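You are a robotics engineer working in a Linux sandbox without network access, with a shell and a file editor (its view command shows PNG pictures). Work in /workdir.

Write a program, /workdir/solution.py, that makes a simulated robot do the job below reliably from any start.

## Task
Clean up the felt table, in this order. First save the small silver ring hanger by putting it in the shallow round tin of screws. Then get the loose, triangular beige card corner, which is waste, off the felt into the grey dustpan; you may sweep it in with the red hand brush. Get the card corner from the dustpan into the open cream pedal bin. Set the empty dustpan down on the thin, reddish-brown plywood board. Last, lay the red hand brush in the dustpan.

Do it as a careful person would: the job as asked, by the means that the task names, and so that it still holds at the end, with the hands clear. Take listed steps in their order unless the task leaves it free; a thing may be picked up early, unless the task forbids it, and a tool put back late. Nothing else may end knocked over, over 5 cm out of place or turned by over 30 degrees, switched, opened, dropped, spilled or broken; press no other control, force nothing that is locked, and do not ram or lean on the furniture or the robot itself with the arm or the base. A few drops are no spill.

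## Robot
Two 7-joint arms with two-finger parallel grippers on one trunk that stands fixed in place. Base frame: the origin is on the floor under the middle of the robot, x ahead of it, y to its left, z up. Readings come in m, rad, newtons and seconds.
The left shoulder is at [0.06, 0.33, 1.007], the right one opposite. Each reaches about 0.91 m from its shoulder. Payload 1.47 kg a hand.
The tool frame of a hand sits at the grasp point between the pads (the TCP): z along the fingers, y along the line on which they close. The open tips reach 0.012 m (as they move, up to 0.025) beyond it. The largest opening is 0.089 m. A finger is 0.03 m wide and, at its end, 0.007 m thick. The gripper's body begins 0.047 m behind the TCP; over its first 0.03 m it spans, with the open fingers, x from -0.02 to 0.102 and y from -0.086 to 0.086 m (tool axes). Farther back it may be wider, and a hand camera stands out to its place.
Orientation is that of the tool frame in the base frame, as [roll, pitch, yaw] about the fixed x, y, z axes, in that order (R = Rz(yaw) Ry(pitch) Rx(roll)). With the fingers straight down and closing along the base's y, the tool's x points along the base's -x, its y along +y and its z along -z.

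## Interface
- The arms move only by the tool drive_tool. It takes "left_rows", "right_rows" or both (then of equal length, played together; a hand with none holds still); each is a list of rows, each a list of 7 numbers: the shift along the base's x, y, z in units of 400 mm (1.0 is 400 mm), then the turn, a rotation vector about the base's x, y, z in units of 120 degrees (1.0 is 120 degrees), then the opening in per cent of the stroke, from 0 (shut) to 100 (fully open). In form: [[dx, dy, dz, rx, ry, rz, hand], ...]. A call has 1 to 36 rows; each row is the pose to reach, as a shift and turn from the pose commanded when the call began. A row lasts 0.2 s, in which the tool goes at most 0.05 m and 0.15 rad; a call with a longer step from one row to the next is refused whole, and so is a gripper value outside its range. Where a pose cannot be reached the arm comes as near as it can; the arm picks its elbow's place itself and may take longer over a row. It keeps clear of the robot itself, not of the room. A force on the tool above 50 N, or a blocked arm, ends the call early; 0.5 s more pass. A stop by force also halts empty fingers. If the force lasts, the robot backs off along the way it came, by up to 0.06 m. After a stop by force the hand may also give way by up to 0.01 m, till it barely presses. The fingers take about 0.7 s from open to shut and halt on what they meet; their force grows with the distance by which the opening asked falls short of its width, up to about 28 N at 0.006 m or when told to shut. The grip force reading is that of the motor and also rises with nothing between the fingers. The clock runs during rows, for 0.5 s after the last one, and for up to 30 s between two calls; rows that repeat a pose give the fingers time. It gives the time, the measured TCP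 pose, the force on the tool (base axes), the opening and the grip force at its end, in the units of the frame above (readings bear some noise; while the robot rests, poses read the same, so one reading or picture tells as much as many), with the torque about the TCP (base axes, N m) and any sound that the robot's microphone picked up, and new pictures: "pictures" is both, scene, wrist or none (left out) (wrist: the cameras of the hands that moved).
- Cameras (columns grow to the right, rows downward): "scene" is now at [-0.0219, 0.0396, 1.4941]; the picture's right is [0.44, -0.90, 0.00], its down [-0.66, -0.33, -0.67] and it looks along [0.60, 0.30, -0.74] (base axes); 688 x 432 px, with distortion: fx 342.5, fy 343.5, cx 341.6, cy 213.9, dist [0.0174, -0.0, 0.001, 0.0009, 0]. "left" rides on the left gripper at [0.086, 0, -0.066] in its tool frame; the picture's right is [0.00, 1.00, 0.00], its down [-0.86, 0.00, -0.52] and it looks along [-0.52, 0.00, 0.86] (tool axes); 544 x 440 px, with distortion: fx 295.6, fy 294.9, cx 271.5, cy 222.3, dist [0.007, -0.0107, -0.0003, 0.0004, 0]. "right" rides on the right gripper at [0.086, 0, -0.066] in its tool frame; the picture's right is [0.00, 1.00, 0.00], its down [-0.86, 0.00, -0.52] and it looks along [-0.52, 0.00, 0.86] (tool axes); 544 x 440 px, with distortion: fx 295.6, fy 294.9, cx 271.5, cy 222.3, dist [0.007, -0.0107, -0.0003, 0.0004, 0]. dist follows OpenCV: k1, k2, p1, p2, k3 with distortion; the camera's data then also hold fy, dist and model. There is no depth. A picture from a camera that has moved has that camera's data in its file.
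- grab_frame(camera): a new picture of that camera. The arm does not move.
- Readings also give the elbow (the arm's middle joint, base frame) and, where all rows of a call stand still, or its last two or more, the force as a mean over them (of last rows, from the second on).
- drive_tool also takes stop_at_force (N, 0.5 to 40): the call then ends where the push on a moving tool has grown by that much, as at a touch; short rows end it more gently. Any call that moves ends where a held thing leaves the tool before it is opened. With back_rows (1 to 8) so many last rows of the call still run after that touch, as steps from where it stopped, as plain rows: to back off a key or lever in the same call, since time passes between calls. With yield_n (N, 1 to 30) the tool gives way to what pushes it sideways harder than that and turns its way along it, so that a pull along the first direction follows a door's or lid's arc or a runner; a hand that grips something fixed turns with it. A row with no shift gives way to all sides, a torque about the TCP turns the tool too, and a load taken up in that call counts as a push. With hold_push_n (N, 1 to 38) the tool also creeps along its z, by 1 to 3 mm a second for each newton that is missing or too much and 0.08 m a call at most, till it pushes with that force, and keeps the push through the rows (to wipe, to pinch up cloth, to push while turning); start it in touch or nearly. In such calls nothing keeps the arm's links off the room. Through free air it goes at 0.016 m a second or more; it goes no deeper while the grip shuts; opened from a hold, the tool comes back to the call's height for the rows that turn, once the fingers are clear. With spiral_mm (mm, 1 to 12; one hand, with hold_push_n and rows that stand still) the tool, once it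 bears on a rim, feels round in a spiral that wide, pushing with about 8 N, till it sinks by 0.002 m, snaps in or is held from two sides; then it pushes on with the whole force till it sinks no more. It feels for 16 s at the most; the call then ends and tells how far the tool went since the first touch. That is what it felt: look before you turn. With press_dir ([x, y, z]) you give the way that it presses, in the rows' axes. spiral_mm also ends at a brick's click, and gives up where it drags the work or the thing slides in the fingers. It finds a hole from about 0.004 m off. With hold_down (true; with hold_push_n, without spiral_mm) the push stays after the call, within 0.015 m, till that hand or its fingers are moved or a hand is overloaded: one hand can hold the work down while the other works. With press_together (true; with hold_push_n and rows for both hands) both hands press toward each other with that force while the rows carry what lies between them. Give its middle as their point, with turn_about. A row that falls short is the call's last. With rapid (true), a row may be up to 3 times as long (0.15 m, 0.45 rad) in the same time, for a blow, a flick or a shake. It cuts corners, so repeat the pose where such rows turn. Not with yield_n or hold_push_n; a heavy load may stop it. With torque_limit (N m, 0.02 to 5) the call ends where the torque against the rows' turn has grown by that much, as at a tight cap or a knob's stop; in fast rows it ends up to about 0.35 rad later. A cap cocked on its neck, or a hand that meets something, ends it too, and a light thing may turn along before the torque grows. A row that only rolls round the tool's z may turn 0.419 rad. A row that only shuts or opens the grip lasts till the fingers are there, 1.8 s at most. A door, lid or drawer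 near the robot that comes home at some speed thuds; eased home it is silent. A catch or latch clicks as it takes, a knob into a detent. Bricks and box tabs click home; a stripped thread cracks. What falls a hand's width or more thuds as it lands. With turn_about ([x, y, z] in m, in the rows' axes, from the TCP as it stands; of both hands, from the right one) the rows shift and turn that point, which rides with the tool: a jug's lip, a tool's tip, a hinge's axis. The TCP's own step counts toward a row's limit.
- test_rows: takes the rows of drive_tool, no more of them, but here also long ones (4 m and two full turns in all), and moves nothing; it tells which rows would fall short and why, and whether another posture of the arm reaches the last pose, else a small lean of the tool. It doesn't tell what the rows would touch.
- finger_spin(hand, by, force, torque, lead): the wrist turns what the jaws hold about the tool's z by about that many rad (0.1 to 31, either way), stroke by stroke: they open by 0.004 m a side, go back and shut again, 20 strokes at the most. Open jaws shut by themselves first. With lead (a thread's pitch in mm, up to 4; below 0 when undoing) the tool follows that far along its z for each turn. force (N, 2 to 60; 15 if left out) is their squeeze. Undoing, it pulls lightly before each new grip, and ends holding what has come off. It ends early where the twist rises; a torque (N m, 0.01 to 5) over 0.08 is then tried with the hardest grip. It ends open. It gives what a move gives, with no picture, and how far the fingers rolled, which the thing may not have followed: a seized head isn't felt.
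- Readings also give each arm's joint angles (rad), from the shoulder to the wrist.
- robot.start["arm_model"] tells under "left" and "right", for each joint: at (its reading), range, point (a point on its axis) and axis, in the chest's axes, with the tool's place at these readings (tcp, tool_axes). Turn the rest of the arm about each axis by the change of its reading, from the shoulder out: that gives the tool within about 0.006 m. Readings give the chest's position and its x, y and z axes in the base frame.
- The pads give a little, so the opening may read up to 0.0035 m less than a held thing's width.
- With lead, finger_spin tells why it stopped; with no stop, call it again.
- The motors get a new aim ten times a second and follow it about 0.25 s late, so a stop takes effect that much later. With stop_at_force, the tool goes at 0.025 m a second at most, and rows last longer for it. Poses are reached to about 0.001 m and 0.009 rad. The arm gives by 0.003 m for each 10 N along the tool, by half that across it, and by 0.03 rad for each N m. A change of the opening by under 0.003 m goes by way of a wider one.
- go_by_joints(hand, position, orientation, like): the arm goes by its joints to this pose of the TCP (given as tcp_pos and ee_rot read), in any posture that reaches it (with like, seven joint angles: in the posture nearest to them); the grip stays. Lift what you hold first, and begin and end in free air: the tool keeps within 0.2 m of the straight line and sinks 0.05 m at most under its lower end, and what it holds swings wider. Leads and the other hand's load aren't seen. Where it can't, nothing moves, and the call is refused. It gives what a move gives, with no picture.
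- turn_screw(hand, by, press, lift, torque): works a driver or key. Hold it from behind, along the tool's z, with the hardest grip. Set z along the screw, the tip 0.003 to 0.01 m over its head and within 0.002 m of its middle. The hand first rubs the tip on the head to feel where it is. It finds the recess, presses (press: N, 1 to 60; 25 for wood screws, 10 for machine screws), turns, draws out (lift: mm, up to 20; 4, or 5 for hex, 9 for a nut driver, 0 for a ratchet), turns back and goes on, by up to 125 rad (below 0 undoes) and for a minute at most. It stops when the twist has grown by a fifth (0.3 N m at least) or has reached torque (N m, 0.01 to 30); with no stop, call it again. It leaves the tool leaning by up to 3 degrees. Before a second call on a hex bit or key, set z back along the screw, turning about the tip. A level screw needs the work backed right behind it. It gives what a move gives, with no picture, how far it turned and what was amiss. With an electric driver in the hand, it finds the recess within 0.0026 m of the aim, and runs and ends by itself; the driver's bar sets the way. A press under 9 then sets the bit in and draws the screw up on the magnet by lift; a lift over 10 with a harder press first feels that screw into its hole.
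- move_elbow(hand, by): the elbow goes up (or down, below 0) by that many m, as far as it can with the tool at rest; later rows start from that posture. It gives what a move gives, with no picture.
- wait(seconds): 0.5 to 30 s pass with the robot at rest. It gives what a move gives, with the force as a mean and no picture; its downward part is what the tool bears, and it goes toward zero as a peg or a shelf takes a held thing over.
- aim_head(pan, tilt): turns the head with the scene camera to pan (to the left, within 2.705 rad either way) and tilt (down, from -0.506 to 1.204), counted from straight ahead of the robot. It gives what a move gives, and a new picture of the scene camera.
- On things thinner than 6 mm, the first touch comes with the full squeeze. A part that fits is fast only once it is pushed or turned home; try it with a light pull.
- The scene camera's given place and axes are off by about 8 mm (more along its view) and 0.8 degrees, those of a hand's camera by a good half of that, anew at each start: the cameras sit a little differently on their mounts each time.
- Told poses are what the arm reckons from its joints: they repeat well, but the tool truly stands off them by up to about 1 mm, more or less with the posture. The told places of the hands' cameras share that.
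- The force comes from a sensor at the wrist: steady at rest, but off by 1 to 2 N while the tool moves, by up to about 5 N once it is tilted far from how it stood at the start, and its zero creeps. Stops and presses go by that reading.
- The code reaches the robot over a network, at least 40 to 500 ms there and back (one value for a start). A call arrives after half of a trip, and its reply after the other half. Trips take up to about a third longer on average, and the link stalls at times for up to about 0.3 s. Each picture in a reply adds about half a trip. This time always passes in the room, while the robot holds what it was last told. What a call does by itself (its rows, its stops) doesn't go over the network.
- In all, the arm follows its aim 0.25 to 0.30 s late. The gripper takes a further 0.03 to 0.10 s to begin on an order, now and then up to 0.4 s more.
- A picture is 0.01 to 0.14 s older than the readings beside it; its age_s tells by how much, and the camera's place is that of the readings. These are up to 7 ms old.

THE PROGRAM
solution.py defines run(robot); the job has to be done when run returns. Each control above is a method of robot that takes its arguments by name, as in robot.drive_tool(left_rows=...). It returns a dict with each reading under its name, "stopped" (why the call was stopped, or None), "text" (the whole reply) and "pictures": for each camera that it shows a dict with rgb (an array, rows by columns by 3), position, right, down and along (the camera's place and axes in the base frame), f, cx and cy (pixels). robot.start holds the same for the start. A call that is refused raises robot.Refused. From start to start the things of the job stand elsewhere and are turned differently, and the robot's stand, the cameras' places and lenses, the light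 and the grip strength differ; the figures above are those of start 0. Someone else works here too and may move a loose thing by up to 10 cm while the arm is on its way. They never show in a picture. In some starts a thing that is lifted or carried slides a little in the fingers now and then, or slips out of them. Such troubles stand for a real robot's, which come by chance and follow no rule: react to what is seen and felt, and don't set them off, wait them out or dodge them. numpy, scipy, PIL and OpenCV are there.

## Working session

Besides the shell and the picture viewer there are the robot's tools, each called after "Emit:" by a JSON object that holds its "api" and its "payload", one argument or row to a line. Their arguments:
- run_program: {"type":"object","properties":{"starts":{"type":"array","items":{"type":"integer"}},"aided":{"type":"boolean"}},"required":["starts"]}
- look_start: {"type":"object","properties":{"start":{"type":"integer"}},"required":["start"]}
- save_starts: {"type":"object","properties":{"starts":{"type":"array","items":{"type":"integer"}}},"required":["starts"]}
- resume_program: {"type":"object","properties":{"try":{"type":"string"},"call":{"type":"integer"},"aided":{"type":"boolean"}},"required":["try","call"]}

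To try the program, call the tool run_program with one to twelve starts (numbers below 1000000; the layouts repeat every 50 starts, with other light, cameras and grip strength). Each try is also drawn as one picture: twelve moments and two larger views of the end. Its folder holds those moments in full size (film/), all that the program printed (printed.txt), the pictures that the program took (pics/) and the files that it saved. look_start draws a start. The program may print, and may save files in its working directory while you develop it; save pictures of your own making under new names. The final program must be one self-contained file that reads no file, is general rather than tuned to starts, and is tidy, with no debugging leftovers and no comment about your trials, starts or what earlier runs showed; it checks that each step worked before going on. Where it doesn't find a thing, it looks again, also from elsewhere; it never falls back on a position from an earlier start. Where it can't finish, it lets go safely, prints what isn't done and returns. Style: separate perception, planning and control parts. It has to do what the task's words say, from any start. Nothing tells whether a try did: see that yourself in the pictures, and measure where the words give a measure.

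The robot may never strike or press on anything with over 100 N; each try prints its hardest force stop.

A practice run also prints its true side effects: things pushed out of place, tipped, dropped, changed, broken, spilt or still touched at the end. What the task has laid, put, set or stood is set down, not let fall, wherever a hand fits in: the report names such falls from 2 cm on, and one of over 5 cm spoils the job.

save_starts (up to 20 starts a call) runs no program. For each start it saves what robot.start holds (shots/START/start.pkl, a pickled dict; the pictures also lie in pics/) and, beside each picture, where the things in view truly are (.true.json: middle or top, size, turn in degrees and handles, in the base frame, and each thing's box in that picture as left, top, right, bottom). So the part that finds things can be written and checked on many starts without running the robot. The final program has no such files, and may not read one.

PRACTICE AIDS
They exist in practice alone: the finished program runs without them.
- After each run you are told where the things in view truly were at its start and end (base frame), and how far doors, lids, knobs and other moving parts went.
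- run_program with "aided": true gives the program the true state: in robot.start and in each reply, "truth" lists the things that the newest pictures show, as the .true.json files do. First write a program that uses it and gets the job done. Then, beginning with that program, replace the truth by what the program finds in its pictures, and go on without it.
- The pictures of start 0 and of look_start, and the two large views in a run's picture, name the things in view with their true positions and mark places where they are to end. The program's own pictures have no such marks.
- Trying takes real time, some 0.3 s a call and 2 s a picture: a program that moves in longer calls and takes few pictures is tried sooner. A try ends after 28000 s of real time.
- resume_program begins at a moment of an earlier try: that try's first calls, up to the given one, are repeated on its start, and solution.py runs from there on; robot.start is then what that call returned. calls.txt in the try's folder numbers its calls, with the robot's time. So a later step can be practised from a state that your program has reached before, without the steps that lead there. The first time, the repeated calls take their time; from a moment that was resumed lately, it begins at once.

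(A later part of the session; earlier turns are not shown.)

Emit:
{"api": "run_program", "payload": {
  "starts": [3,4,5,6],
  "aided": true
}}

```text
start 3: the program ran to its end; ended at 252 s after 170 calls; force stops 0; side effects: none; picture: runs/019_start3/film.png
truly, at the start (base frame, m): picture hanger middle [0.489, 0.38, 0.807], turned 0.0 degrees; screw tin middle [0.533, 0.0, 0.807], turned 172.0 degrees; card corner middle [0.412, 0.019, 0.813], turned 85.0 degrees; dustpan middle [0.37, 0.288, 0.832], turned -90.0 degrees; pedal bin middle [0.325, 0.646, 0.972], turned -97.0 degrees; plywood backing board middle [0.857, 0.391, 0.802], turned 0.0 degrees; hand brush middle [0.901, 0.652, 0.839], turned -162.0 degrees
truly, at the end (base frame, m): picture hanger middle [0.533, 0.004, 0.813], turned -31.0 degrees; screw tin middle [0.533, 0.0, 0.807], turned 172.0 degrees; dustpan middle [0.856, 0.389, 0.836], turned -180.0 degrees; pedal bin middle [0.325, 0.646, 0.972], turned -97.0 degrees; plywood backing board middle [0.857, 0.391, 0.802], turned 0.0 degrees; hand brush middle [0.84, 0.371, 0.846], turned 136.0 degrees; pedal bin lid middle [0.472, 0.627, 1.274], turned to 94.0 degrees (shut 0.0, open 94.0); pedal middle [0.176, 0.665, 0.839], turned to -0.0 degrees (shut 0.0, open 6.0)
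truly, parts that move: pedal bin lid turns from 0 (shut) to 94 (open) degrees: 94 at the start, 94 to 94 on the way, 94 at the end; pedal turns from 0 (shut) to 6 (open) degrees: -0 at the start, -0 to -0 on the way, -0 at the end; stapler base turns from 170 (shut) to 0 (open) degrees: 0.2 at the start, 0.2 to 0.2 on the way, 0.2 at the end; stapler handle turns from 0 (shut) to 8 (open) degrees: -0 at the start, -0 to -0 on the way, -0 at the end
Trying again: the brush slipped out of the fingers.
Trying again: the brush slipped out of the fingers.
The table is cleaned up.

start 4: the program ran to its end; ended at 219 s after 155 calls; force stops 0; side effects: none; picture: runs/019_start4/film.png
truly, at the start (base frame, m): picture hanger middle [0.489, 0.28, 0.807], turned 0.0 degrees; screw tin middle [0.564, -0.029, 0.807], turned -84.0 degrees; card corner middle [0.364, -0.362, 0.813], turned -99.0 degrees; dustpan middle [0.37, 0.188, 0.832], turned -90.0 degrees; pedal bin middle [0.35, 0.583, 0.972], turned -102.0 degrees; plywood backing board middle [0.775, 0.266, 0.802], turned -6.0 degrees; hand brush middle [0.69, 0.554, 0.839], turned -10.0 degrees; pedal bin lid middle [0.495, 0.554, 1.274], turned to 94.0 degrees (shut 0.0, open 94.0)
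truly, at the end (base frame, m): picture hanger middle [0.571, -0.026, 0.813], turned -16.0 degrees; screw tin middle [0.564, -0.029, 0.807], turned -84.0 degrees; dustpan middle [0.774, 0.266, 0.836], turned 175.0 degrees; pedal bin middle [0.35, 0.583, 0.972], turned -102.0 degrees; plywood backing board middle [0.775, 0.266, 0.802], turned -6.0 degrees; hand brush middle [0.758, 0.284, 0.846], turned -141.0 degrees; pedal bin lid middle [0.495, 0.554, 1.274], turned to 94.0 degrees (shut 0.0, open 94.0); pedal middle [0.203, 0.613, 0.839], turned to -0.0 degrees (shut 0.0, open 6.0)
truly, parts that move: pedal bin lid turns from 0 (shut) to 94 (open) degrees: 94 at the start, 94 to 94 on the way, 94 at the end; pedal turns from 0 (shut) to 6 (open) degrees: -0 at the start, -0 to -0 on the way, -0 at the end; stapler base turns from 170 (shut) to 0 (open) degrees: 0.2 at the start, 0.2 to 0.2 on the way, 0.2 at the end; stapler handle turns from 0 (shut) to 8 (open) degrees: -0 at the start, -0 to -0 on the way, -0 at the end
The table is cleaned up.

start 5: the program ran to its end; ended at 223 s after 151 calls; force stops 0; side effects: none; picture: runs/019_start5/film.png
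truly, at the start (base frame, m): picture hanger middle [0.489, 0.28, 0.807], turned 0.0 degrees; screw tin middle [0.557, -0.078, 0.807], turned -140.0 degrees; card corner middle [0.268, -0.184, 0.813], turned -147.0 degrees; dustpan middle [0.37, 0.188, 0.832], turned -90.0 degrees; pedal bin middle [0.323, 0.579, 0.973], turned -172.0 degrees; plywood backing board middle [0.7, 0.25, 0.802], turned -90.0 degrees; hand brush middle [0.58, 0.583, 0.839], turned 117.0 degrees; pedal bin lid middle [0.343, 0.43, 1.274], turned to 94.0 degrees (shut 0.0, open 94.0)
truly, at the end (base frame, m): picture hanger middle [0.564, -0.082, 0.813], turned -61.0 degrees; screw tin middle [0.557, -0.078, 0.807], turned -140.0 degrees; dustpan middle [0.698, 0.25, 0.836], turned 90.0 degrees; pedal bin middle [0.323, 0.579, 0.973], turned -172.0 degrees; plywood backing board middle [0.7, 0.25, 0.802], turned -90.0 degrees; hand brush middle [0.683, 0.267, 0.846], turned 45.0 degrees; pedal bin lid middle [0.343, 0.43, 1.274], turned to 94.0 degrees (shut 0.0, open 94.0)
truly, parts that move: pedal bin lid turns from 0 (shut) to 94 (open) degrees: 94 at the start, 94 to 94 on the way, 94 at the end; stapler base turns from 170 (shut) to 0 (open) degrees: 0.2 at the start, 0.2 to 0.2 on the way, 0.2 at the end; stapler handle turns from 0 (shut) to 8 (open) degrees: -0 at the start, -0 to -0 on the way, -0 at the end; pedal turns from 0 (shut) to 6 (open) degrees: -0 at the start, -0 to -0 on the way, -0 at the end
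The table is cleaned up.

start 6: the program ran to its end; ended at 189 s after 124 calls; force stops 0; side effects: none; picture: runs/019_start6/film.png
truly, at the start (base frame, m): picture hanger middle [0.489, 0.28, 0.807], turned 0.0 degrees; screw tin middle [0.472, -0.054, 0.807], turned -36.0 degrees; card corner middle [0.351, -0.064, 0.813], turned 1.0 degrees; dustpan middle [0.37, 0.188, 0.832], turned -90.0 degrees; pedal bin middle [0.312, 0.54, 0.972], turned -114.0 degrees; plywood backing board middle [0.7, 0.25, 0.802], turned -90.0 degrees; hand brush middle [0.602, 0.584, 0.839], turned -57.0 degrees; pedal bin lid middle [0.447, 0.48, 1.274], turned to 94.0 degrees (shut 0.0, open 94.0)
truly, at the end (base frame, m): picture hanger middle [0.479, -0.055, 0.813], turned -60.0 degrees; screw tin middle [0.472, -0.054, 0.807], turned -36.0 degrees; dustpan middle [0.695, 0.25, 0.836], turned 91.0 degrees; pedal bin middle [0.312, 0.54, 0.972], turned -114.0 degrees; plywood backing board middle [0.7, 0.25, 0.802], turned -90.0 degrees; hand brush middle [0.716, 0.265, 0.846], turned 136.0 degrees; pedal bin lid middle [0.447, 0.48, 1.274], turned to 94.0 degrees (shut 0.0, open 94.0); pedal middle [0.175, 0.601, 0.839], turned to -0.0 degrees (shut 0.0, open 6.0)
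truly, parts that move: pedal bin lid turns from 0 (shut) to 94 (open) degrees: 94 at the start, 94 to 94 on the way, 94 at the end; stapler base turns from 170 (shut) to 0 (open) degrees: 0.2 at the start, 0.2 to 0.2 on the way, 0.2 at the end; stapler handle turns from 0 (shut) to 8 (open) degrees: -0 at the start, -0 to -0 on the way, -0 at the end; pedal turns from 0 (shut) to 6 (open) degrees: -0 at the start, -0 to -0 on the way, -0 at the end
The table is cleaned up.
```

```bash
cd /workdir; ls runs/019_start3; grep -n "=====\|>>\|STOP\|SOUND\|DOUBT\|REFUSED\|route\|stowed\|in tin\|in bin" runs/019_start3/log.txt | cut -c1-260; echo; sed -n '/take brush/,$p' runs/019_start3/log.txt | cut -c1-230
```

```text
calls.txt
film
film.png
log.txt
pics
pics.pkl
printed.txt
replies.pkl
solution.py
15:===== take hanger None
32:===== put hanger tin
43:===== look hanger None
46:  in tin 0.51
47:stowed hanger
49:===== take card None
50:  route 3 0.03 [0.08 0.07] 0.2s
70:===== put card dustpan
78: 50   80.8 drive r p[0.37  0.239 0.835] w0.0408 g26 F[0.1 0.1 0.5] STOP stopped in row 3 (right hand): the force on the tool changed by as much as was asked; the commanded pose now l [card (0.356, 0.251, 0.821, 105.0, 5) rel[ 0.004 -0.018  0.014]]
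81:===== look card None
85:===== take card None
90:  route 3 0.03 [0.074 0.078] 0.3s
94:  route 2 0.03 [0.029 0.078] 0.0s
109:===== put card bin
110:  route 2 0.03 [0.066 0.045] 0.2s
122: 82  129.6 drive l p[0.296 0.653 1.128] w0.0600 g0 F[0.2 0.  0. ]  SOUND ['heard: thud'] [card (0.275, 0.655, 0.837, 129.0, 0) rel[-0.     0.02   0.291]]
124:===== look card None
127:  in bin 2024
128:stowed card
130:===== take dustpan None
132:  route 3 0.03 [0.077 0.075] 0.4s
151:===== put dustpan board
163:111  169.4 drive l p[0.819 0.268 0.839] w0.0028 g26 F[ 0.1  0.1 -1.7] STOP stopped in row 3 (left hand): the force on the tool changed by as much as was asked; the commanded pose now li [dustpan (0.856, 0.389, 0.836, -180.0, 0) rel[ 0.031 -0.121  0.023]]
166:===== look dustpan None
169:  DOUBT {'board'}
171:===== look board None
175:===== take brush None
177:  route 3 0.03 [0.055 0.07 ] 0.1s
191:128  191.4 drive l p[0.857 0.636 0.976] w0.0296 g4 F[0.6 0.  0. ]  SOUND ['heard: thud'] [brush (0.897, 0.656, 0.841, -172.0, 2) rel[-0.064 -0.006  0.126]]
192:===== put brush dustpan
193:129  192.5 go_by l p[0.855 0.629 0.978] w0.0000 g23 F[-0.2  0.6  1.7] dq[-0.07  0.11 -0.11 -0.11  0.02 -0.13  0.31] STOP stopped (left hand): the held thing left the tool; the commanded pose is now the measured one [brush (0.896, 0.654, 0.839, -172.0, 0) r
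194:>> Trying again: the brush slipped out of the fingers.
195:===== look brush None
199:===== take brush None
209:138  204.6 drive l p[0.853 0.648 0.968] w0.0000 g23 F[0.7 0.3 0. ] STOP stopped in row 6 (left hand): the held thing left the tool; the commanded pose is now the measured one [brush (0.898, 0.654, 0.839, -172.0, 0) rel[-0.059  0.001  0.124]]
210:>> Trying again: the brush slipped out of the fingers.
211:===== look brush None
215:===== take brush None
227:===== put brush dustpan
235:154  228.5 drive l p[0.782 0.427 0.869] w0.0360 g28 F[ 0.5 -0.5 -0.3] STOP stopped in row 3 (left hand): the force on the tool changed by as much as was asked; the commanded pose now li [brush (0.84, 0.371, 0.846, 136.0, 0) rel[ 0.058 -0.001  0.061]]
238:===== look brush None
241:===== end None None
242:  route 4 0.03 [0.064 0.073] 0.3s
246:  route 3 0.03 [0.08  0.073] 0.2s
249:  route 3 0.03 [0.08  0.073] 0.1s
252:  route 3 0.03 [0.058 0.073] 0.2s
259:>> The table is cleaned up.

===== take brush None
116  174.8 drive l p[0.818 0.267 0.954] w0.0608 g0 F[ 0.2 -0.1  0.2] 
  route 3 0.03 [0.055 0.07 ] 0.1s
117  176.1 go_by l p[0.804 0.359 0.923] w0.0608 g0 F[ 0.1  0.4 -0.3] 
118  177.2 go_by l p[0.787 0.429 0.924] w0.0608 g0 F[ 0.3 -0.2  0. ] 
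119  178.5 go_by l p[0.791 0.579 0.921] w0.0608 g0 F[0.2 0.  0. ] 
120  179.8 go_by l p[0.807 0.652 0.951] w0.0608 g0 F[0.4 0.8 0.6] 
121  181.1 go_by l p[0.849 0.634 0.957] w0.0608 g0 F[0.4 1.  0.7] 
122  182.3 go_by l p[0.864 0.633 0.975] w0.0608 g0 F[0.4 0.7 0.1] 
123    0.0 grab_ left
  find brush 4/0
124  184.5 drive l p[0.861 0.638 0.9  ] w0.0608 g0 F[0.7 0.6 0.4] 
125    0.0 grab_ left
  find brush 7/0
126  187.3 drive l p[0.856 0.637 0.86 ] w0.0608 g0 F[0.4 0.5 0.6] 
127  189.5 drive l p[0.857 0.637 0.86 ] w0.0360 g28 F[0.8 0.7 0.3] 
128  191.4 drive l p[0.857 0.636 0.976] w0.0296 g4 F[0.6 0.  0. ]  SOUND ['heard: thud'] [brush (0.897, 0.656, 0.841, -172.0, 2) rel[-0.064 -0.006  0.126]]
===== put brush dustpan
129  192.5 go_by l p[0.855 0.629 0.978] w0.0000 g23 F[-0.2  0.6  1.7] dq[-0.07  0.11 -0.11 -0.11  0.02 -0.13  0.31] STOP stopped (left hand): the held thing left the tool; the commanded pose is now the measured one [brush (0.896, 
>> Trying again: the brush slipped out of the fingers.
===== look brush None
130    0.0 grab_ left
  find brush 9/1
  transfer left c1.0 g0.4 x0.04 lean 45 roll 0 0.1s
===== take brush None
131  194.4 drive l p[0.856 0.63  0.977] w0.0612 g0 F[0.7 0.4 0.2] 
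132  195.5 go_by l p[0.85  0.644 0.975] w0.0612 g0 F[0.4 0.3 0.1] 
133    0.0 grab_ left
  find brush 6/-0
134  197.5 drive l p[0.852 0.647 0.901] w0.0612 g0 F[0.5 0.5 0.1] 
135    0.0 grab_ left
  find brush 5/-0
136  200.3 drive l p[0.851 0.648 0.86 ] w0.0612 g0 F[0.2 0.3 0.4] 
137  202.6 drive l p[0.851 0.648 0.86 ] w0.0360 g28 F[0.4 0.3 0.4] 
138  204.6 drive l p[0.853 0.648 0.968] w0.0000 g23 F[0.7 0.3 0. ] STOP stopped in row 6 (left hand): the held thing left the tool; the commanded pose is now the measured one [brush (0.898, 0.654, 0.839, -172.0, 0) rel[-0.059  0.0
>> Trying again: the brush slipped out of the fingers.
===== look brush None
139    0.0 grab_ left
  find brush 5/-2
  transfer left c1.3 g0.3 x0.08 lean 30 roll 0 0.1s
===== take brush None
140  206.5 drive l p[0.853 0.648 0.969] w0.0612 g0 F[0.6 0.3 0.1] 
141  208.4 go_by l p[0.834 0.592 0.949] w0.0612 g0 F[0.4 0.  0.1] 
142  209.7 go_by l p[0.815 0.516 0.976] w0.0612 g0 F[ 0.7  0.2 -0.1] 
143    0.0 grab_ left
  find brush 3/-2
144  212.7 drive l p[0.821 0.642 0.9  ] w0.0612 g0 F[ 0.9 -0.4  0.2] 
145    0.0 grab_ left
  find brush 2/-1
146  216.3 drive l p[0.819 0.644 0.861] w0.0612 g0 F[0.3 0.2 0.1] 
147  218.5 drive l p[0.819 0.643 0.861] w0.0360 g27 F[0.1 0.3 0.1] 
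148  221.2 drive l p[0.819 0.514 0.976] w0.0360 g27 F[ 0.7  0.5 -2.7]  [brush (0.898, 0.525, 0.953, -172.0, 0) rel[ 0.058 -0.001  0.06 ]]
===== put brush dustpan
149  222.5 go_by l p[0.801 0.475 0.974] w0.0360 g28 F[ 0.5 -0.1 -2.4]  [brush (0.876, 0.452, 0.947, 163.0, 3) rel[ 0.058 -0.     0.06 ]]
150  223.9 go_by l p[0.78  0.427 0.983] w0.0360 g28 F[ 0.5 -0.5 -2.6]  [brush (0.838, 0.371, 0.96, 136.0, 0) rel[ 0.058 -0.     0.06 ]]
151    0.0 grab_ left
  find dustpan 1/1
152  225.6 drive l p[0.782 0.426 0.909] w0.0360 g28 F[ 0.3 -0.3 -2.3]  [brush (0.84, 0.371, 0.886, 136.0, 0) rel[ 0.058 -0.     0.06 ]]
153    0.0 grab_ left
  find dustpan 1/1
154  228.5 drive l p[0.782 0.427 0.869] w0.0360 g28 F[ 0.5 -0.5 -0.3] STOP stopped in row 3 (left hand): the force on the tool changed by as much as was asked; the commanded pose now li [brush (0.84, 0.371, 0.846, 136.0, 0) rel[ 0
155  230.4 drive l p[0.782 0.427 0.869] w0.0556 g0 F[ 0.4 -0.4 -0.3] 
156  232.2 drive l p[0.781 0.427 0.983] w0.0556 g0 F[ 0.7 -0.5 -0.4] 
===== look brush None
157    0.0 grab_ left
  find brush 2/-1
===== end None None
  route 4 0.03 [0.064 0.073] 0.3s
158  234.5 go_by l p[0.71  0.413 0.97 ] w0.0556 g0 F[ 0.5 -0.1 -0.4] 
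159  235.7 go_by l p[0.631 0.399 1.026] w0.0556 g0 F[0.2 0.1 0.6] 
160  237.8 go_by l p[0.643 0.399 1.216] w0.0556 g0 F[0.4 0.2 0.1] dq[ 0.13 -0.18  0.23  0.02 -0.29 -0.19  0.06] 
  route 3 0.03 [0.08  0.073] 0.2s
161  239.2 go_by l p[0.565 0.334 1.204] w0.0556 g0 F[ 0.3 -0.6  0.7] 
162  241.2 go_by l p[0.468 0.277 1.211] w0.0556 g0 F[0.2 0.1 0.4] dq[ 0.09 -0.13  0.18  0.03 -0.17 -0.09  0.12] 
  route 3 0.03 [0.08  0.073] 0.1s
163  242.6 go_by l p[0.384 0.331 1.188] w0.0556 g0 F[-0.1  0.2  0.1] 
164  244.6 go_by l p[0.292 0.367 1.245] w0.0556 g0 F[-0.1 -0.6  0.1] dq[ 0.25 -0.21  0.14  0.02 -0.09 -0.06  0.32] 
  route 3 0.03 [0.058 0.073] 0.2s
165  245.8 go_by l p[0.277 0.349 1.262] w0.0556 g0 F[ 0.  -0.2  0.1] 
166  247.2 go_by l p[0.27  0.432 1.257] w0.0556 g0 F[-0.1 -0.7  0. ] 
167  248.4 go_by l p[0.232 0.509 1.253] w0.0556 g0 F[ 0.1 -1.1 -0.3] 
168  249.5 go_by l p[0.224 0.536 1.247] w0.0556 g0 F[ 0.5 -0.1 -0.4] 
169  250.7 go_by l p[0.212 0.565 1.25 ] w0.0556 g0 F[ 0.2 -0.3 -0.3] 
170  251.8 aim_h 
>> The table is cleaned up.
```

View /workdir/runs/019_start3/film.png

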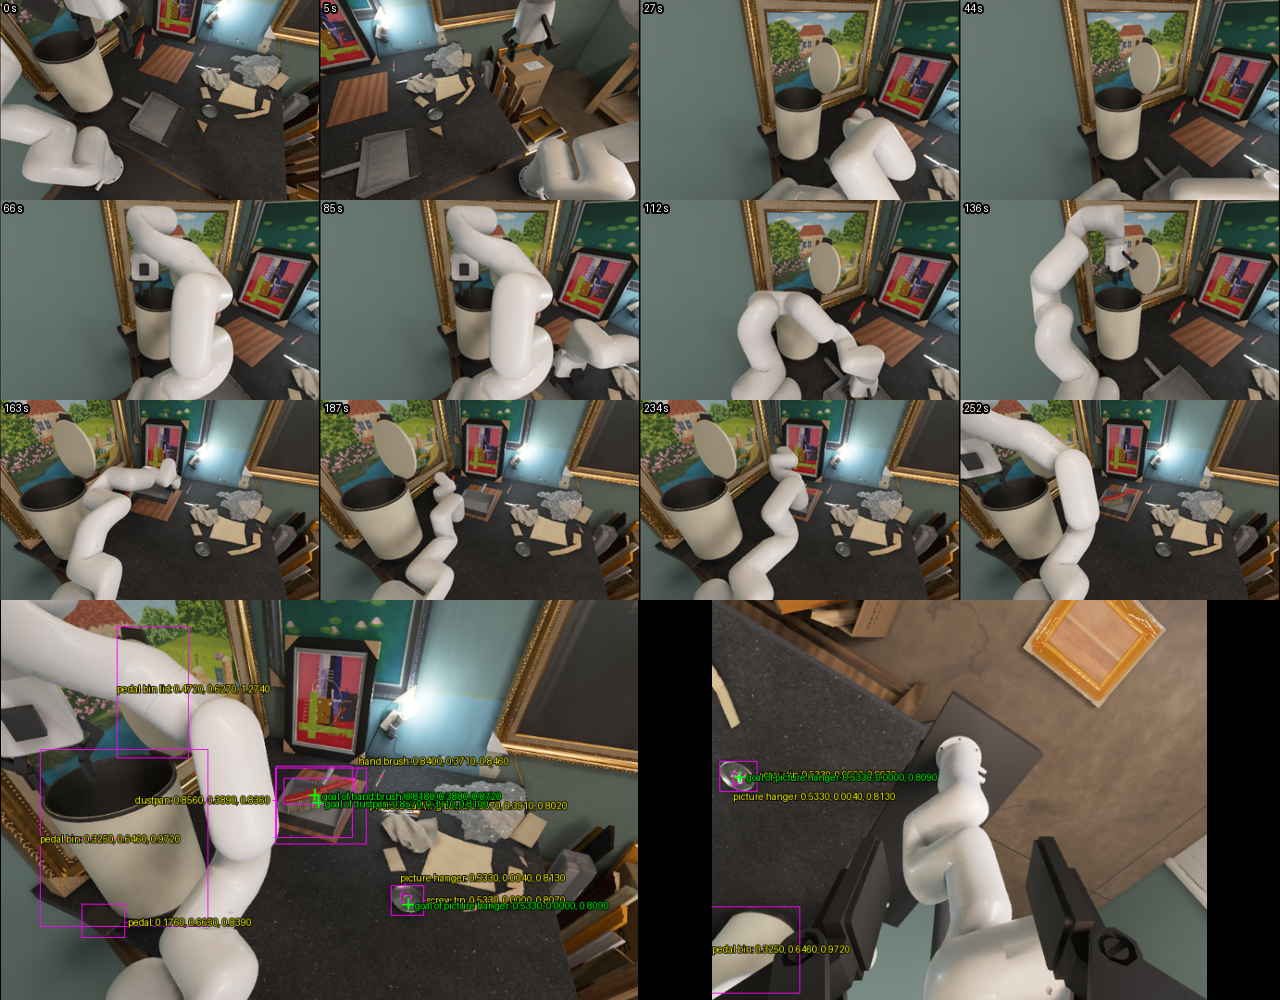

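Emit:
{"api": "run_program", "payload": {
  "starts": [7,8,9,10,11,12],
  "aided": true
}}

```text
start 7: the program ran to its end; ended at 195 s after 133 calls; force stops 0; side effects: none; picture: runs/020_start7/film.png
truly, at the start (base frame, m): picture hanger middle [0.489, 0.33, 0.807], turned 0.0 degrees; screw tin middle [0.543, -0.078, 0.807], turned -164.0 degrees; card corner middle [0.328, -0.113, 0.813], turned 40.0 degrees; dustpan middle [0.37, 0.238, 0.832], turned -90.0 degrees; pedal bin middle [0.351, 0.614, 0.972], turned 168.0 degrees; plywood backing board middle [0.733, 0.279, 0.802], turned -174.0 degrees; hand brush middle [0.688, 0.638, 0.839], turned -42.0 degrees; pedal bin lid middle [0.32, 0.469, 1.274], turned to 94.0 degrees (shut 0.0, open 94.0)
truly, at the end (base frame, m): picture hanger middle [0.545, -0.081, 0.813], turned -70.0 degrees; screw tin middle [0.543, -0.078, 0.807], turned -164.0 degrees; dustpan middle [0.73, 0.279, 0.836], turned -174.0 degrees; pedal bin middle [0.351, 0.614, 0.972], turned 168.0 degrees; plywood backing board middle [0.733, 0.279, 0.802], turned -174.0 degrees; hand brush middle [0.711, 0.261, 0.846], turned 141.0 degrees; pedal bin lid middle [0.32, 0.469, 1.274], turned to 94.0 degrees (shut 0.0, open 94.0)
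truly, parts that move: pedal bin lid turns from 0 (shut) to 94 (open) degrees: 94 at the start, 94 to 94 on the way, 94 at the end; stapler base turns from 170 (shut) to 0 (open) degrees: 0.2 at the start, 0.2 to 0.2 on the way, 0.2 at the end; stapler handle turns from 0 (shut) to 8 (open) degrees: -0 at the start, -0 to -0 on the way, -0 at the end; pedal turns from 0 (shut) to 6 (open) degrees: -0 at the start, -0 to -0 on the way, -0 at the end
Trying again: the card slipped out of the fingers.
The table is cleaned up.

start 8: the program did not end by itself; ended at 858 s after 817 calls; force stops 0; side effects: none; picture: runs/020_start8/film.png
truly, at the start (base frame, m): picture hanger middle [0.539, 0.23, 0.807], turned 0.0 degrees; screw tin middle [0.52, -0.109, 0.807], turned -123.0 degrees; card corner middle [0.389, -0.264, 0.813], turned -59.0 degrees; dustpan middle [0.42, 0.138, 0.832], turned -90.0 degrees; pedal bin middle [0.363, 0.488, 0.972], turned -97.0 degrees; plywood backing board middle [0.825, 0.294, 0.802], turned 112.0 degrees; hand brush middle [0.689, 0.647, 0.839], turned 3.0 degrees; pedal bin lid middle [0.51, 0.469, 1.274], turned to 94.0 degrees (shut 0.0, open 94.0)
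truly, at the end (base frame, m): picture hanger middle [0.524, -0.111, 0.813], turned -35.0 degrees; screw tin middle [0.52, -0.109, 0.807], turned -123.0 degrees; dustpan middle [0.822, 0.296, 0.836], turned 112.0 degrees; pedal bin middle [0.363, 0.488, 0.972], turned -97.0 degrees; plywood backing board middle [0.825, 0.294, 0.802], turned 112.0 degrees; hand brush middle [0.767, 0.39, 0.829], turned -10.0 degrees; wood screw middle [0.531, -0.101, 0.806], turned 69.0 degrees; wood screw middle [0.523, -0.093, 0.806], turned -83.0 degrees; cardboard strip middle [0.72, -0.093, 0.801], turned -90.0 degrees; wood screw middle [0.52, -0.13, 0.806], turned 148.0 degrees; rag middle [0.859, -0.096, 0.825], its own corners [[0.839, -0.054, 0.803], [0.946, -0.032, 0.809], [0.924, -0.189, 0.842], [0.809, -0.121, 0.8]], 42% lying open; creased cardboard sheet middle [0.796, -0.275, 0.801], turned -90.0 degrees; stapler handle middle [0.947, -0.108, 0.822], turned to -0.0 degrees (shut 0.0, open 8.0); stapler middle [0.947, -0.089, 0.805], turned -90.0 degrees
truly, parts that move: pedal bin lid turns from 0 (shut) to 94 (open) degrees: 94 at the start, 94 to 94 on the way, 94 at the end; pedal turns from 0 (shut) to 6 (open) degrees: -0 at the start, -0 to -0 on the way, -0 at the end; stapler base turns from 170 (shut) to 0 (open) degrees: 0.2 at the start, 0.2 to 0.2 on the way, 0.2 at the end; stapler handle turns from 0 (shut) to 8 (open) degrees: -0 at the start, -0 to -0 on the way, -0 at the end; cardboard flap turns from 150 (shut) to 0 (open) degrees: -0 at the start, -0 to -0 on the way, -0 at the end
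relay dustpan direct 12.0 None 6s
Trying again: no hand can take the dustpan to the board.
relay dustpan direct 12.0 right c1.6 g1.2 x0.03 lean 0 roll 0 1s
Trying again: the dustpan is not where it was.
Trying again: no free way for the arm.
Trying again: no free way for the arm.
relay dustpan direct 12.0 None 5s
Trying again: no hand can take the dustpan to the board.
Trying again: no free way for the arm.
Trying again: no free way for the arm.
Trying again: no free way for the arm.
Trying again: no free way for the arm.
Trying again: no free way for the arm.
Trying again: no free way for the arm.
Trying again: no free way for the arm.
Trying again: no free way for the arm.
Trying again: no free way for the arm.
WATCHDOG: too long

start 9: the program ran to its end; ended at 221 s after 149 calls; force stops 0; side effects: none; picture: runs/020_start9/film.png
truly, at the start (base frame, m): picture hanger middle [0.545, -0.572, 0.807], turned -45.0 degrees; screw tin middle [0.308, -0.901, 0.807], turned 70.0 degrees; card corner middle [0.221, -0.779, 0.813], turned 97.0 degrees; dustpan middle [0.395, -0.553, 0.832], turned -135.0 degrees; pedal bin middle [0.569, -0.251, 0.972], turned 144.0 degrees; plywood backing board middle [0.728, -0.799, 0.802], turned 130.0 degrees; pedal bin lid middle [0.482, -0.37, 1.274], turned to 94.0 degrees (shut 0.0, open 94.0)
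truly, at the end (base frame, m): picture hanger middle [0.31, -0.903, 0.811], turned -64.0 degrees; screw tin middle [0.308, -0.901, 0.807], turned 70.0 degrees; dustpan middle [0.731, -0.795, 0.836], turned 130.0 degrees; pedal bin middle [0.569, -0.251, 0.972], turned 144.0 degrees; plywood backing board middle [0.728, -0.799, 0.802], turned 130.0 degrees; hand brush middle [0.734, -0.726, 0.847], turned -124.0 degrees; pedal bin lid middle [0.482, -0.37, 1.274], turned to 94.0 degrees (shut 0.0, open 94.0)
truly, parts that move: pedal bin lid turns from 0 (shut) to 94 (open) degrees: 94 at the start, 94 to 94 on the way, 94 at the end; stapler base turns from 170 (shut) to 0 (open) degrees: 0.2 at the start, 0.2 to 0.2 on the way, 0.2 at the end; stapler handle turns from 0 (shut) to 8 (open) degrees: -0 at the start, -0 to -0 on the way, -0 at the end; pedal turns from 0 (shut) to 6 (open) degrees: -0 at the start, -0 to -0 on the way, -0 at the end
Trying again: the card is not where it was.
The table is cleaned up.

start 10: the program ran to its end; ended at 149 s after 117 calls; force stops 0; side effects: bin lid was changed; picture: runs/020_start10/film.png
truly, at the start (base frame, m): picture hanger middle [0.489, 0.28, 0.807], turned 0.0 degrees; screw tin middle [0.443, -0.178, 0.807], turned 177.0 degrees; card corner middle [0.229, -0.114, 0.813], turned 127.0 degrees; dustpan middle [0.37, 0.188, 0.832], turned -90.0 degrees; pedal bin middle [0.336, 0.566, 0.972], turned 161.0 degrees; plywood backing board middle [0.7, 0.25, 0.802], turned -90.0 degrees; hand brush middle [0.887, 0.589, 0.839], turned -111.0 degrees; pedal bin lid middle [0.288, 0.426, 1.274], turned to 94.0 degrees (shut 0.0, open 94.0)
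truly, at the end (base frame, m): picture hanger middle [0.448, -0.174, 0.812], turned -64.0 degrees; screw tin middle [0.443, -0.178, 0.807], turned 177.0 degrees; card corner middle [0.579, 0.656, 0.813], turned -74.0 degrees; dustpan middle [0.37, 0.188, 0.832], turned -90.0 degrees; pedal bin middle [0.336, 0.566, 0.972], turned 161.0 degrees; plywood backing board middle [0.7, 0.25, 0.802], turned -90.0 degrees; hand brush middle [0.887, 0.589, 0.839], turned -111.0 degrees; pedal bin lid middle [0.336, 0.567, 1.163], turned to -0.0 degrees (shut 0.0, open 94.0); garden painting middle [0.744, 0.808, 1.222], turned 0.0 degrees; pedal middle [0.385, 0.708, 0.839], turned to -0.0 degrees (shut 0.0, open 6.0)
truly, parts that move: pedal bin lid turns from 0 (shut) to 94 (open) degrees: 94 at the start, -0 to 94 on the way, -0 at the end; stapler base turns from 170 (shut) to 0 (open) degrees: 0.2 at the start, 0.2 to 0.2 on the way, 0.2 at the end; stapler handle turns from 0 (shut) to 8 (open) degrees: -0 at the start, -0 to -0 on the way, -0 at the end; pedal turns from 0 (shut) to 6 (open) degrees: -0 at the start, -0 to -0 on the way, -0 at the end
relay card direct 12.0 None 0s
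Trying again: no hand can take the card to the dustpan.
relay card direct 12.0 None 0s
Trying again: no hand can take the card to the dustpan.
relay card direct 12.0 None 0s
Trying again: no hand can take the card to the dustpan.
relay card direct 12.0 None 0s
Trying again: no hand can take the card to the dustpan.
relay card direct 12.0 None 0s
Trying again: no hand can take the card to the dustpan.
relay card direct 12.0 None 0s
Trying again: no hand can take the card to the dustpan.
relay card direct 12.0 None 0s
Trying again: no hand can take the card to the dustpan.
relay card direct 12.0 None 0s
Trying again: no hand can take the card to the dustpan.
relay card direct 12.0 None 0s
Trying again: no hand can take the card to the dustpan.
relay card direct 12.0 None 0s
Trying again: no hand can take the card to the dustpan.
relay card direct 12.0 None 0s
Trying again: no hand can take the card to the dustpan.
relay card direct 12.0 None 0s
Trying again: no hand can take the card to the dustpan.
relay card direct 12.0 None 0s
Trying again: no hand can take the card to the dustpan.
relay card direct 12.0 None 0s
Trying again: no hand can take the card to the dustpan.
relay card direct 12.0 None 0s
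Trying again: no hand can take the card to the dustpan.
relay card direct 12.0 None 0s
Trying again: no hand can take the card to the dustpan.
relay card direct 12.0 None 0s
Trying again: no hand can take the card to the dustpan.
Stopping: too much has gone wrong.
Not done: get the card corner into the dustpan.
Not done: get the card corner from the dustpan into the bin.
Not done: set the dustpan down on the board.
Not done: lay the brush in the dustpan.

start 11: the program ran to its end; ended at 241 s after 136 calls; force stops 0; side effects: none; picture: runs/020_start11/film.png
truly, at the start (base frame, m): picture hanger middle [0.489, 0.33, 0.807], turned 0.0 degrees; screw tin middle [0.536, -0.042, 0.807], turned -56.0 degrees; card corner middle [0.304, -0.009, 0.813], turned 136.0 degrees; dustpan middle [0.37, 0.238, 0.832], turned -90.0 degrees; pedal bin middle [0.364, 0.638, 0.972], turned -9.0 degrees; plywood backing board middle [0.7, 0.3, 0.802], turned -90.0 degrees; hand brush middle [0.781, 0.62, 0.839], turned -34.0 degrees
truly, at the end (base frame, m): picture hanger middle [0.539, -0.037, 0.812], turned -35.0 degrees; screw tin middle [0.536, -0.042, 0.807], turned -56.0 degrees; dustpan middle [0.7, 0.302, 0.836], turned 90.0 degrees; pedal bin middle [0.364, 0.638, 0.972], turned -9.0 degrees; plywood backing board middle [0.7, 0.3, 0.802], turned -90.0 degrees; hand brush middle [0.687, 0.321, 0.846], turned 44.0 degrees; pedal bin lid middle [0.387, 0.784, 1.274], turned to 94.0 degrees (shut 0.0, open 94.0); pedal middle [0.341, 0.49, 0.839], turned to -0.0 degrees (shut 0.0, open 6.0)
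truly, parts that move: pedal turns from 0 (shut) to 6 (open) degrees: -0 at the start, -0 to -0 on the way, -0 at the end; stapler base turns from 170 (shut) to 0 (open) degrees: 0.2 at the start, 0.2 to 0.2 on the way, 0.2 at the end; stapler handle turns from 0 (shut) to 8 (open) degrees: -0 at the start, -0 to -0 on the way, -0 at the end; pedal bin lid turns from 0 (shut) to 94 (open) degrees: 94 at the start, 94 to 94 on the way, 94 at the end
Trying again: the dustpan is not where it was.
The table is cleaned up.

start 12: the program ran to its end; ended at 511 s after 366 calls; force stops 0; side effects: bin was pushed out of place; picture: runs/020_start12/film.png
truly, at the start (base frame, m): picture hanger middle [0.489, 0.33, 0.807], turned 0.0 degrees; screw tin middle [0.549, -0.031, 0.807], turned -49.0 degrees; card corner middle [0.367, -0.136, 0.813], turned 28.0 degrees; dustpan middle [0.37, 0.238, 0.832], turned -90.0 degrees; pedal bin middle [0.321, 0.584, 0.972], turned -73.0 degrees; plywood backing board middle [0.7, 0.3, 0.802], turned -90.0 degrees; hand brush middle [0.719, 0.613, 0.839], turned 2.0 degrees
truly, at the end (base frame, m): picture hanger middle [0.549, -0.032, 0.811], turned -99.0 degrees; screw tin middle [0.549, -0.031, 0.807], turned -49.0 degrees; card corner middle [0.687, 0.36, 0.821], turned 74.0 degrees; dustpan middle [0.697, 0.299, 0.836], turned 91.0 degrees; pedal bin middle [0.343, 0.526, 0.972], turned -47.0 degrees; plywood backing board middle [0.7, 0.3, 0.802], turned -90.0 degrees; hand brush middle [0.719, 0.613, 0.839], turned 2.0 degrees; pedal bin lid middle [0.451, 0.627, 1.274], turned to 94.0 degrees (shut 0.0, open 94.0); garden painting middle [0.744, 0.858, 1.222], turned 0.0 degrees
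truly, parts that move: pedal turns from 0 (shut) to 6 (open) degrees: -0 at the start, -0 to -0 on the way, -0 at the end; pedal bin lid turns from 0 (shut) to 94 (open) degrees: 94 at the start, 94 to 94 on the way, 94 at the end; stapler base turns from 170 (shut) to 0 (open) degrees: 0.2 at the start, 0.2 to 0.2 on the way, 0.2 at the end; stapler handle turns from 0 (shut) to 8 (open) degrees: -0 at the start, -0 to -0 on the way, -0 at the end
Trying again: the dustpan is not where it was.
Trying again: a move was stopped on its way.
Stopping: the board is not to be found.
Not done: set the dustpan down on the board.
Not done: lay the brush in the dustpan.
```

```bash
cd /workdir; sed -n '/take card/,$p' runs/020_start10/log.txt | cut -c1-200 | head -90
```

```text
===== take card None
 29   54.3 drive l p[ 0.449 -0.178  0.953] w0.0637 g0 F[-0.4  0.2  0.1] 
 30   55.7 go_by l p[ 0.373 -0.14   0.939] w0.0637 g0 F[ 0.1 -0.3  0.1] 
 31   57.2 go_by l p[ 0.245 -0.116  0.94 ] w0.0637 g0 F[-0.1  0.   0.5] 
 32    0.0 grab_ left
  find card 4/-2
 33   59.3 drive l p[ 0.246 -0.114  0.866] w0.0637 g0 F[-0.1  0.6  0.3] 
 34    0.0 grab_ left
  find card 4/-2
 35   62.1 drive l p[ 0.247 -0.114  0.825] w0.0637 g0 F[-0.2  0.2  0.3] 
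 36   64.6 drive l p[ 0.247 -0.114  0.825] w0.0408 g27 F[-0.1 -0.1  0.5] 
 37   66.5 drive l p[ 0.246 -0.114  0.941] w0.0408 g26 F[ 0.   0.2 -0.1]  [card (0.228, -0.113, 0.93, 126.0, 0) rel[0.002 0.018 0.011]]
===== put card dustpan
 38   68.9 go_by l p[0.37  0.136 0.943] w0.0408 g26 F[-0.1  0.3 -0.3]  [card (0.353, 0.133, 0.932, 136.0, 1) rel[0.003 0.017 0.011]]
 39    0.0 grab_ left
  find dustpan 1/0
 40   71.5 drive l p[0.37  0.14  0.869] w0.0408 g27 F[-0.3  0.3  0.4]  [card (0.353, 0.137, 0.857, 136.0, 1) rel[0.003 0.017 0.012]]
 41    0.0 grab_ left
  find dustpan 4/0
 42   74.5 drive l p[0.37  0.141 0.829] w0.0408 g26 F[ 0.  -0.5  0.8] STOP stopped in row 3 (left hand): the force on the tool changed by as much as was asked; the commanded pose now li [card (0.353, 
 43   76.2 drive l p[0.37  0.141 0.829] w0.0608 g0 F[-0.2 -0.1  0.3] 
 44   78.1 drive l p[0.37  0.142 0.944] w0.0608 g0 F[-0.1 -0.1  0.8] 
===== look card None
 45    0.0 grab_ left
  find card 3/-1
  transfer left c0.8 g0.1 x0.00 lean 0 roll 0 0.9s
===== take card None
 46   80.5 drive l p[0.37  0.142 0.944] w0.0637 g0 F[-0.2 -0.1  0. ] 
 47   81.4 go_by l p[0.37  0.14  0.944] w0.0637 g0 F[-0.5  0.4  0.1] 
 48    0.0 grab_ left
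  find card 2/-0
 49   83.5 drive l p[0.371 0.141 0.868] w0.0637 g0 F[-0.3 -0.2  0.2] 
 50    0.0 grab_ left
  find card 2/-0
 51   86.3 drive l p[0.371 0.142 0.828] w0.0637 g0 F[-0.1 -0.1  0.2] 
 52   88.4 drive l p[0.371 0.142 0.829] w0.0408 g27 F[ 0.  -0.2  0.4] 
 53   90.5 drive l p[0.37  0.141 0.944] w0.0408 g27 F[ 0.  -0.2  0. ]  [card (0.353, 0.138, 0.932, 135.0, 0) rel[0.003 0.017 0.012]]
===== put card bin
  route 3 0.03 [0.066 0.065] 0.2s
 54   93.0 go_by l p[0.508 0.27  1.047] w0.0408 g26 F[-1.2 -0.5 -0.1]  [card (0.496, 0.256, 1.038, 169.0, 14) rel[0.003 0.018 0.011]]
 55   94.5 go_by l p[0.563 0.466 1.176] w0.0408 g26 F[-1.3 -0.1 -0.5]  SOUND ['heard: thud'] [card (0.561, 0.447, 1.169, -161.0, 29) rel[0.003 0.017 0.011]]
 56   95.7 go_by l p[0.557 0.597 1.214] w0.0408 g27 F[-0.3  0.5 -0.2]  [card (0.561, 0.578, 1.206, -144.0, 30) rel[0.003 0.018 0.011]]
 57   97.9 go_by l p[0.534 0.683 1.273] w0.0408 g26 F[0.5 1.1 0.3]  [card (0.543, 0.667, 1.262, -134.0, 32) rel[0.003 0.018 0.011]]
 58   99.2 go_by l p[0.543 0.73  1.25 ] w0.0408 g27 F[0.8 1.4 0.6]  [card (0.551, 0.716, 1.235, -136.0, 25) rel[0.004 0.018 0.011]]
 59    0.0 grab_ left
  find bin NO
 60  101.2 drive l p[0.544 0.729 1.175] w0.0408 g27 F[0.9 1.2 0.9]  [card (0.551, 0.715, 1.161, -135.0, 26) rel[0.003 0.018 0.011]]
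 61    0.0 grab_ left
  find bin NO
 62  103.8 drive l p[0.544 0.729 1.135] w0.0408 g27 F[0.8 1.3 1. ]  [card (0.551, 0.715, 1.121, -136.0, 25) rel[0.003 0.018 0.011]]
 63  105.7 drive l p[0.544 0.729 1.135] w0.0605 g0 F[0.7 1.  1.3]  [card (0.579, 0.656, 0.813, -74.0, 0) rel[-0.059  0.166  0.281]]
 64  107.8 drive l p[0.544 0.729 1.25 ] w0.0605 g0 F[1.4 0.5 1.3] 
===== look card None
 65    0.0 grab_ left
  find bin NO
  DOUBT {'bin'}
  find card 3/-1
  transfer None 0.0s
  transfer None 0.0s
>> relay card direct 12.0 None 0s
  vantage [0.565 0.668 0.814] 0.4 left 0.0s
 66  110.3 drive l p[0.544 0.73  1.25 ] w0.0883 g0 F[0.8 0.9 1.2] 
 67  111.8 go_by l p[0.525 0.695 1.256] w0.0888 g0 F[1.1 1.2 1.3] 
 68  113.1 go_by l p[0.497 0.662 1.256] w0.0888 g0 F[1.  0.8 0.9] 
 69    0.0 grab_ left
>> Trying again: no hand can take the card to the dustpan.
  transfer None 0.0s
  transfer None 0.0s
>> relay card direct 12.0 None 0s
  vantage [0.562 0.666 0.814] 0.4 left 0.1s
 70  114.4 drive l p[0.497 0.662 1.255] w0.0883 g0 F[0.7 1.3 0.9] 
 71  115.3 go_by l p[0.494 0.661 1.256] w0.0888 g0 F[0.4 1.  1.2] 
 72    0.0 grab_ left
>> Trying again: no hand can take the card to the dustpan.
  transfer None 0.0s
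  transfer None 0.0s
>> relay card direct 12.0 None 0s
  vantage [0.561 0.665 0.814] 0.4 left 0.0s
 73  116.7 drive l p[0.494 0.661 1.256] w0.0883 g0 F[0.4 0.9 1.1] 
 74  117.6 go_by l p[0.494 0.66  1.256] w0.0883 g0 F[0.3 1.  1.3] 
 75    0.0 grab_ left
>> Trying again: no hand can take the card to the dustpan.
  transfer None 0.0s
  transfer None 0.0s
>> relay card direct 12.0 None 0s
  vantage [0.56  0.664 0.814] 0.4 left 0.0s
 76  118.9 drive l p[0.494 0.66  1.256] w0.0883 g0 F[0.6 1.1 1. ] 
 77  119.8 go_by l p[0.493 0.659 1.255] w0.0883 g0 F[0.6 1.1 1.1] 
 78    0.0 grab_ left
>> Trying again: no hand can take the card to the dustpan.
```

View /workdir/runs/020_start10/film.png

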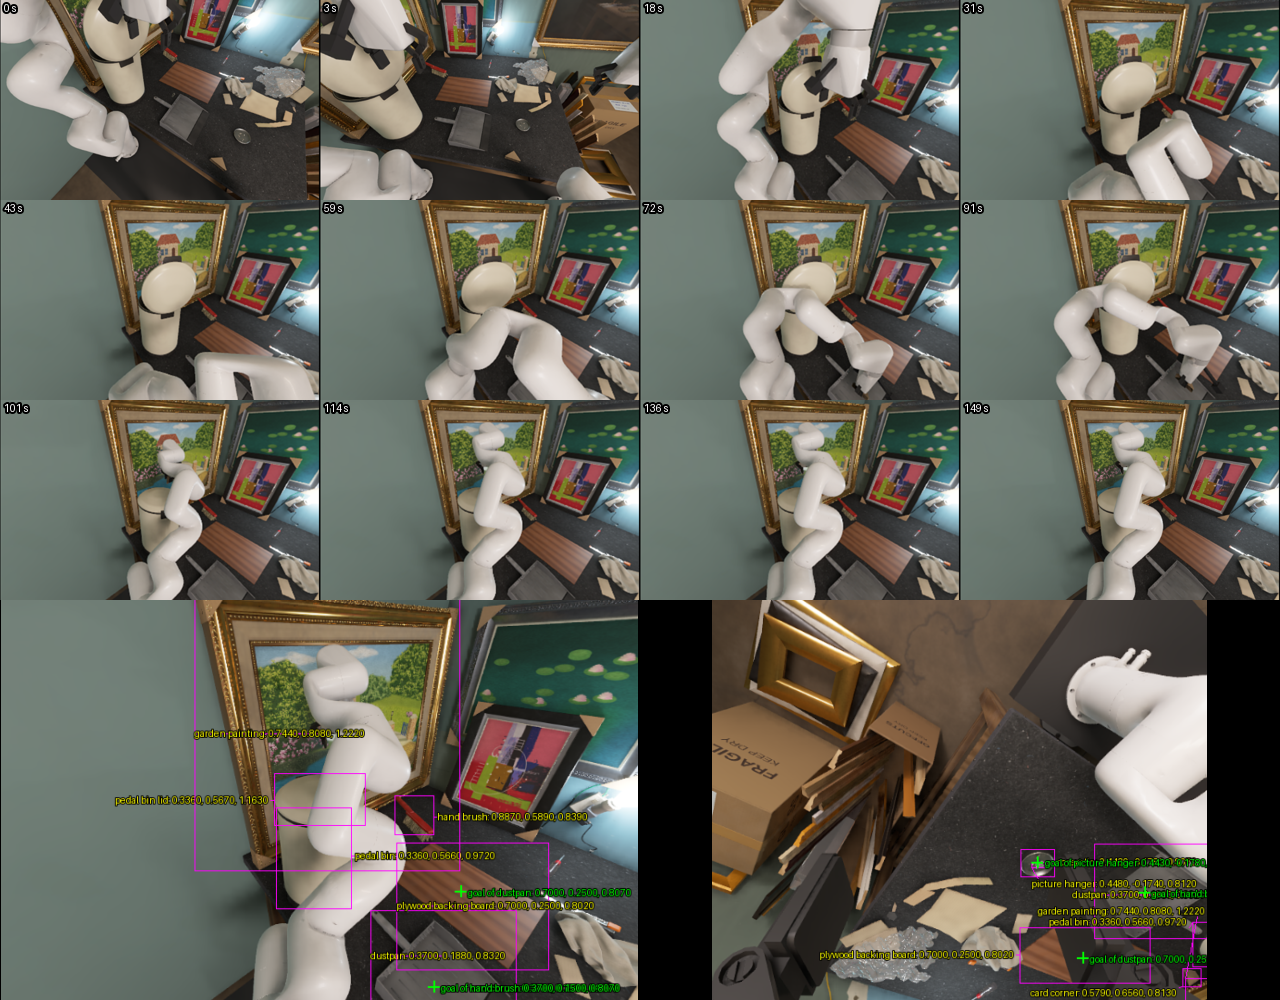

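```bash
cd /workdir; head -16 runs/020_start10/log.txt | cut -c1-400; for r in runs/019_* runs/020_*; do echo $r; grep "^survey" $r/log.txt | cut -c1-330; done
```

```text
  1    1.6 aim_h 
  2    3.4 aim_h 
  3    5.3 aim_h 
  find bin 6/0
  4    9.0 aim_h 
  find bin 261/-100
  find dustpan 1/-0
  find board 1/-1
  find card 1/0
  find tin 4/-0
  find brush 2/-1
  find hanger 2/0
survey ['bin 261/-100', 'dustpan 1/-0', 'board 1/-1', 'card 1/0', 'tin 4/-0', 'brush 2/-1', 'hanger 2/0'] [Wall(normal=array([ 0.   ,  0.992, -0.13 ]), offset=np.float64(0.7242468671560921))] (array([1., 0., 0.]), np.float64(0.16500000000000023))
  transfer left c1.3 g0.0 x0.01 lean 0 roll 0 1.6s
===== take hanger None
  5   18.2 go_by r p[ 0.315 -0.419  1.237] w0.0888 g0 F[-0.3  0.4  0.2] 
runs/019_start3
survey ['bin 5/1', 'dustpan 5/-1', 'board 4/0', 'card 2/-0', 'tin 5/-0', 'brush 7/0', 'hanger 4/0'] [Wall(normal=array([ 0.009,  0.992, -0.13 ]), offset=np.float64(0.7462695439878272))] (array([ 1.   , -0.009,  0.   ]), np.float64(0.16500000000000023))
runs/019_start4
survey ['bin 7/0', 'dustpan 1/1', 'board 3/0', 'card 5/-1', 'tin 7/0', 'brush 2/-1', 'hanger 2/-3'] [Wall(normal=array([ 0.   ,  0.992, -0.13 ]), offset=np.float64(0.6449219156589092))] (array([1., 0., 0.]), np.float64(0.16500000000000023))
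runs/019_start5
survey ['bin 3/0', 'dustpan 1/-0', 'board 3/-1', 'card 3/-0', 'tin 4/0', 'brush 6/2', 'hanger 1/0'] [Wall(normal=array([ 0.   ,  0.992, -0.13 ]), offset=np.float64(0.6449219156589092))] (array([1., 0., 0.]), np.float64(0.16500000000000023))
runs/019_start6
survey ['bin 1/0', 'dustpan 2/0', 'board 3/-0', 'card 3/-1', 'tin 1/0', 'brush 9/1', 'hanger 1/0'] [Wall(normal=array([ 0.   ,  0.992, -0.13 ]), offset=np.float64(0.6449219156589092))] (array([1., 0., 0.]), np.float64(0.16500000000000023))
runs/020_start10
survey ['bin 261/-100', 'dustpan 1/-0', 'board 1/-1', 'card 1/0', 'tin 4/-0', 'brush 2/-1', 'hanger 2/0'] [Wall(normal=array([ 0.   ,  0.992, -0.13 ]), offset=np.float64(0.7242468671560921))] (array([1., 0., 0.]), np.float64(0.16500000000000023))
runs/020_start11
survey ['bin 3/-0', 'dustpan 3/-0', 'board 5/0', 'card 4/3', 'tin 2/0', 'brush 13/-0', 'hanger 3/0'] [Wall(normal=array([-0.009,  0.992, -0.13 ]), offset=np.float64(0.6859026796573053))] (array([1.   , 0.009, 0.   ]), np.float64(0.16500000000000023))
runs/020_start12
survey ['bin 5/-0', 'dustpan 5/1', 'board 7/0', 'card 3/-2', 'tin 1/0', 'brush 11/-1', 'hanger 5/-3'] [Wall(normal=array([ 0.   ,  0.992, -0.13 ]), offset=np.float64(0.6895422008760748))] (array([1., 0., 0.]), np.float64(0.16000000000000023))
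runs/020_start7
survey ['bin 10/-0', 'dustpan 2/0', 'board 3/1', 'card 4/-0', 'tin 7/0', 'brush 1/-1', 'hanger 3/0'] [Wall(normal=array([ 0.   ,  0.992, -0.13 ]), offset=np.float64(0.6994578198132224))] (array([1., 0., 0.]), np.float64(0.16500000000000023))
runs/020_start8
survey ['bin 5/-2', 'dustpan 4/0', 'board 2/-1', 'card 6/-1', 'tin 4/0', 'hanger 4/0'] [Wall(normal=array([ 0.   ,  0.992, -0.13 ]), offset=np.float64(0.5903860115045959))] (array([1., 0., 0.]), np.float64(0.21000000000000027))
runs/020_start9
survey ['bin 8/-1', 'dustpan 5/-0', 'board 4/-0', 'card 7/-4', 'tin 15/-0', 'hanger 6/-3'] [Wall(normal=array([ 0.701,  0.701, -0.13 ]), offset=np.float64(0.32664324577107967))] (array([ 0.707, -0.707,  0.   ]), np.float64(0.4550000000000005))
```

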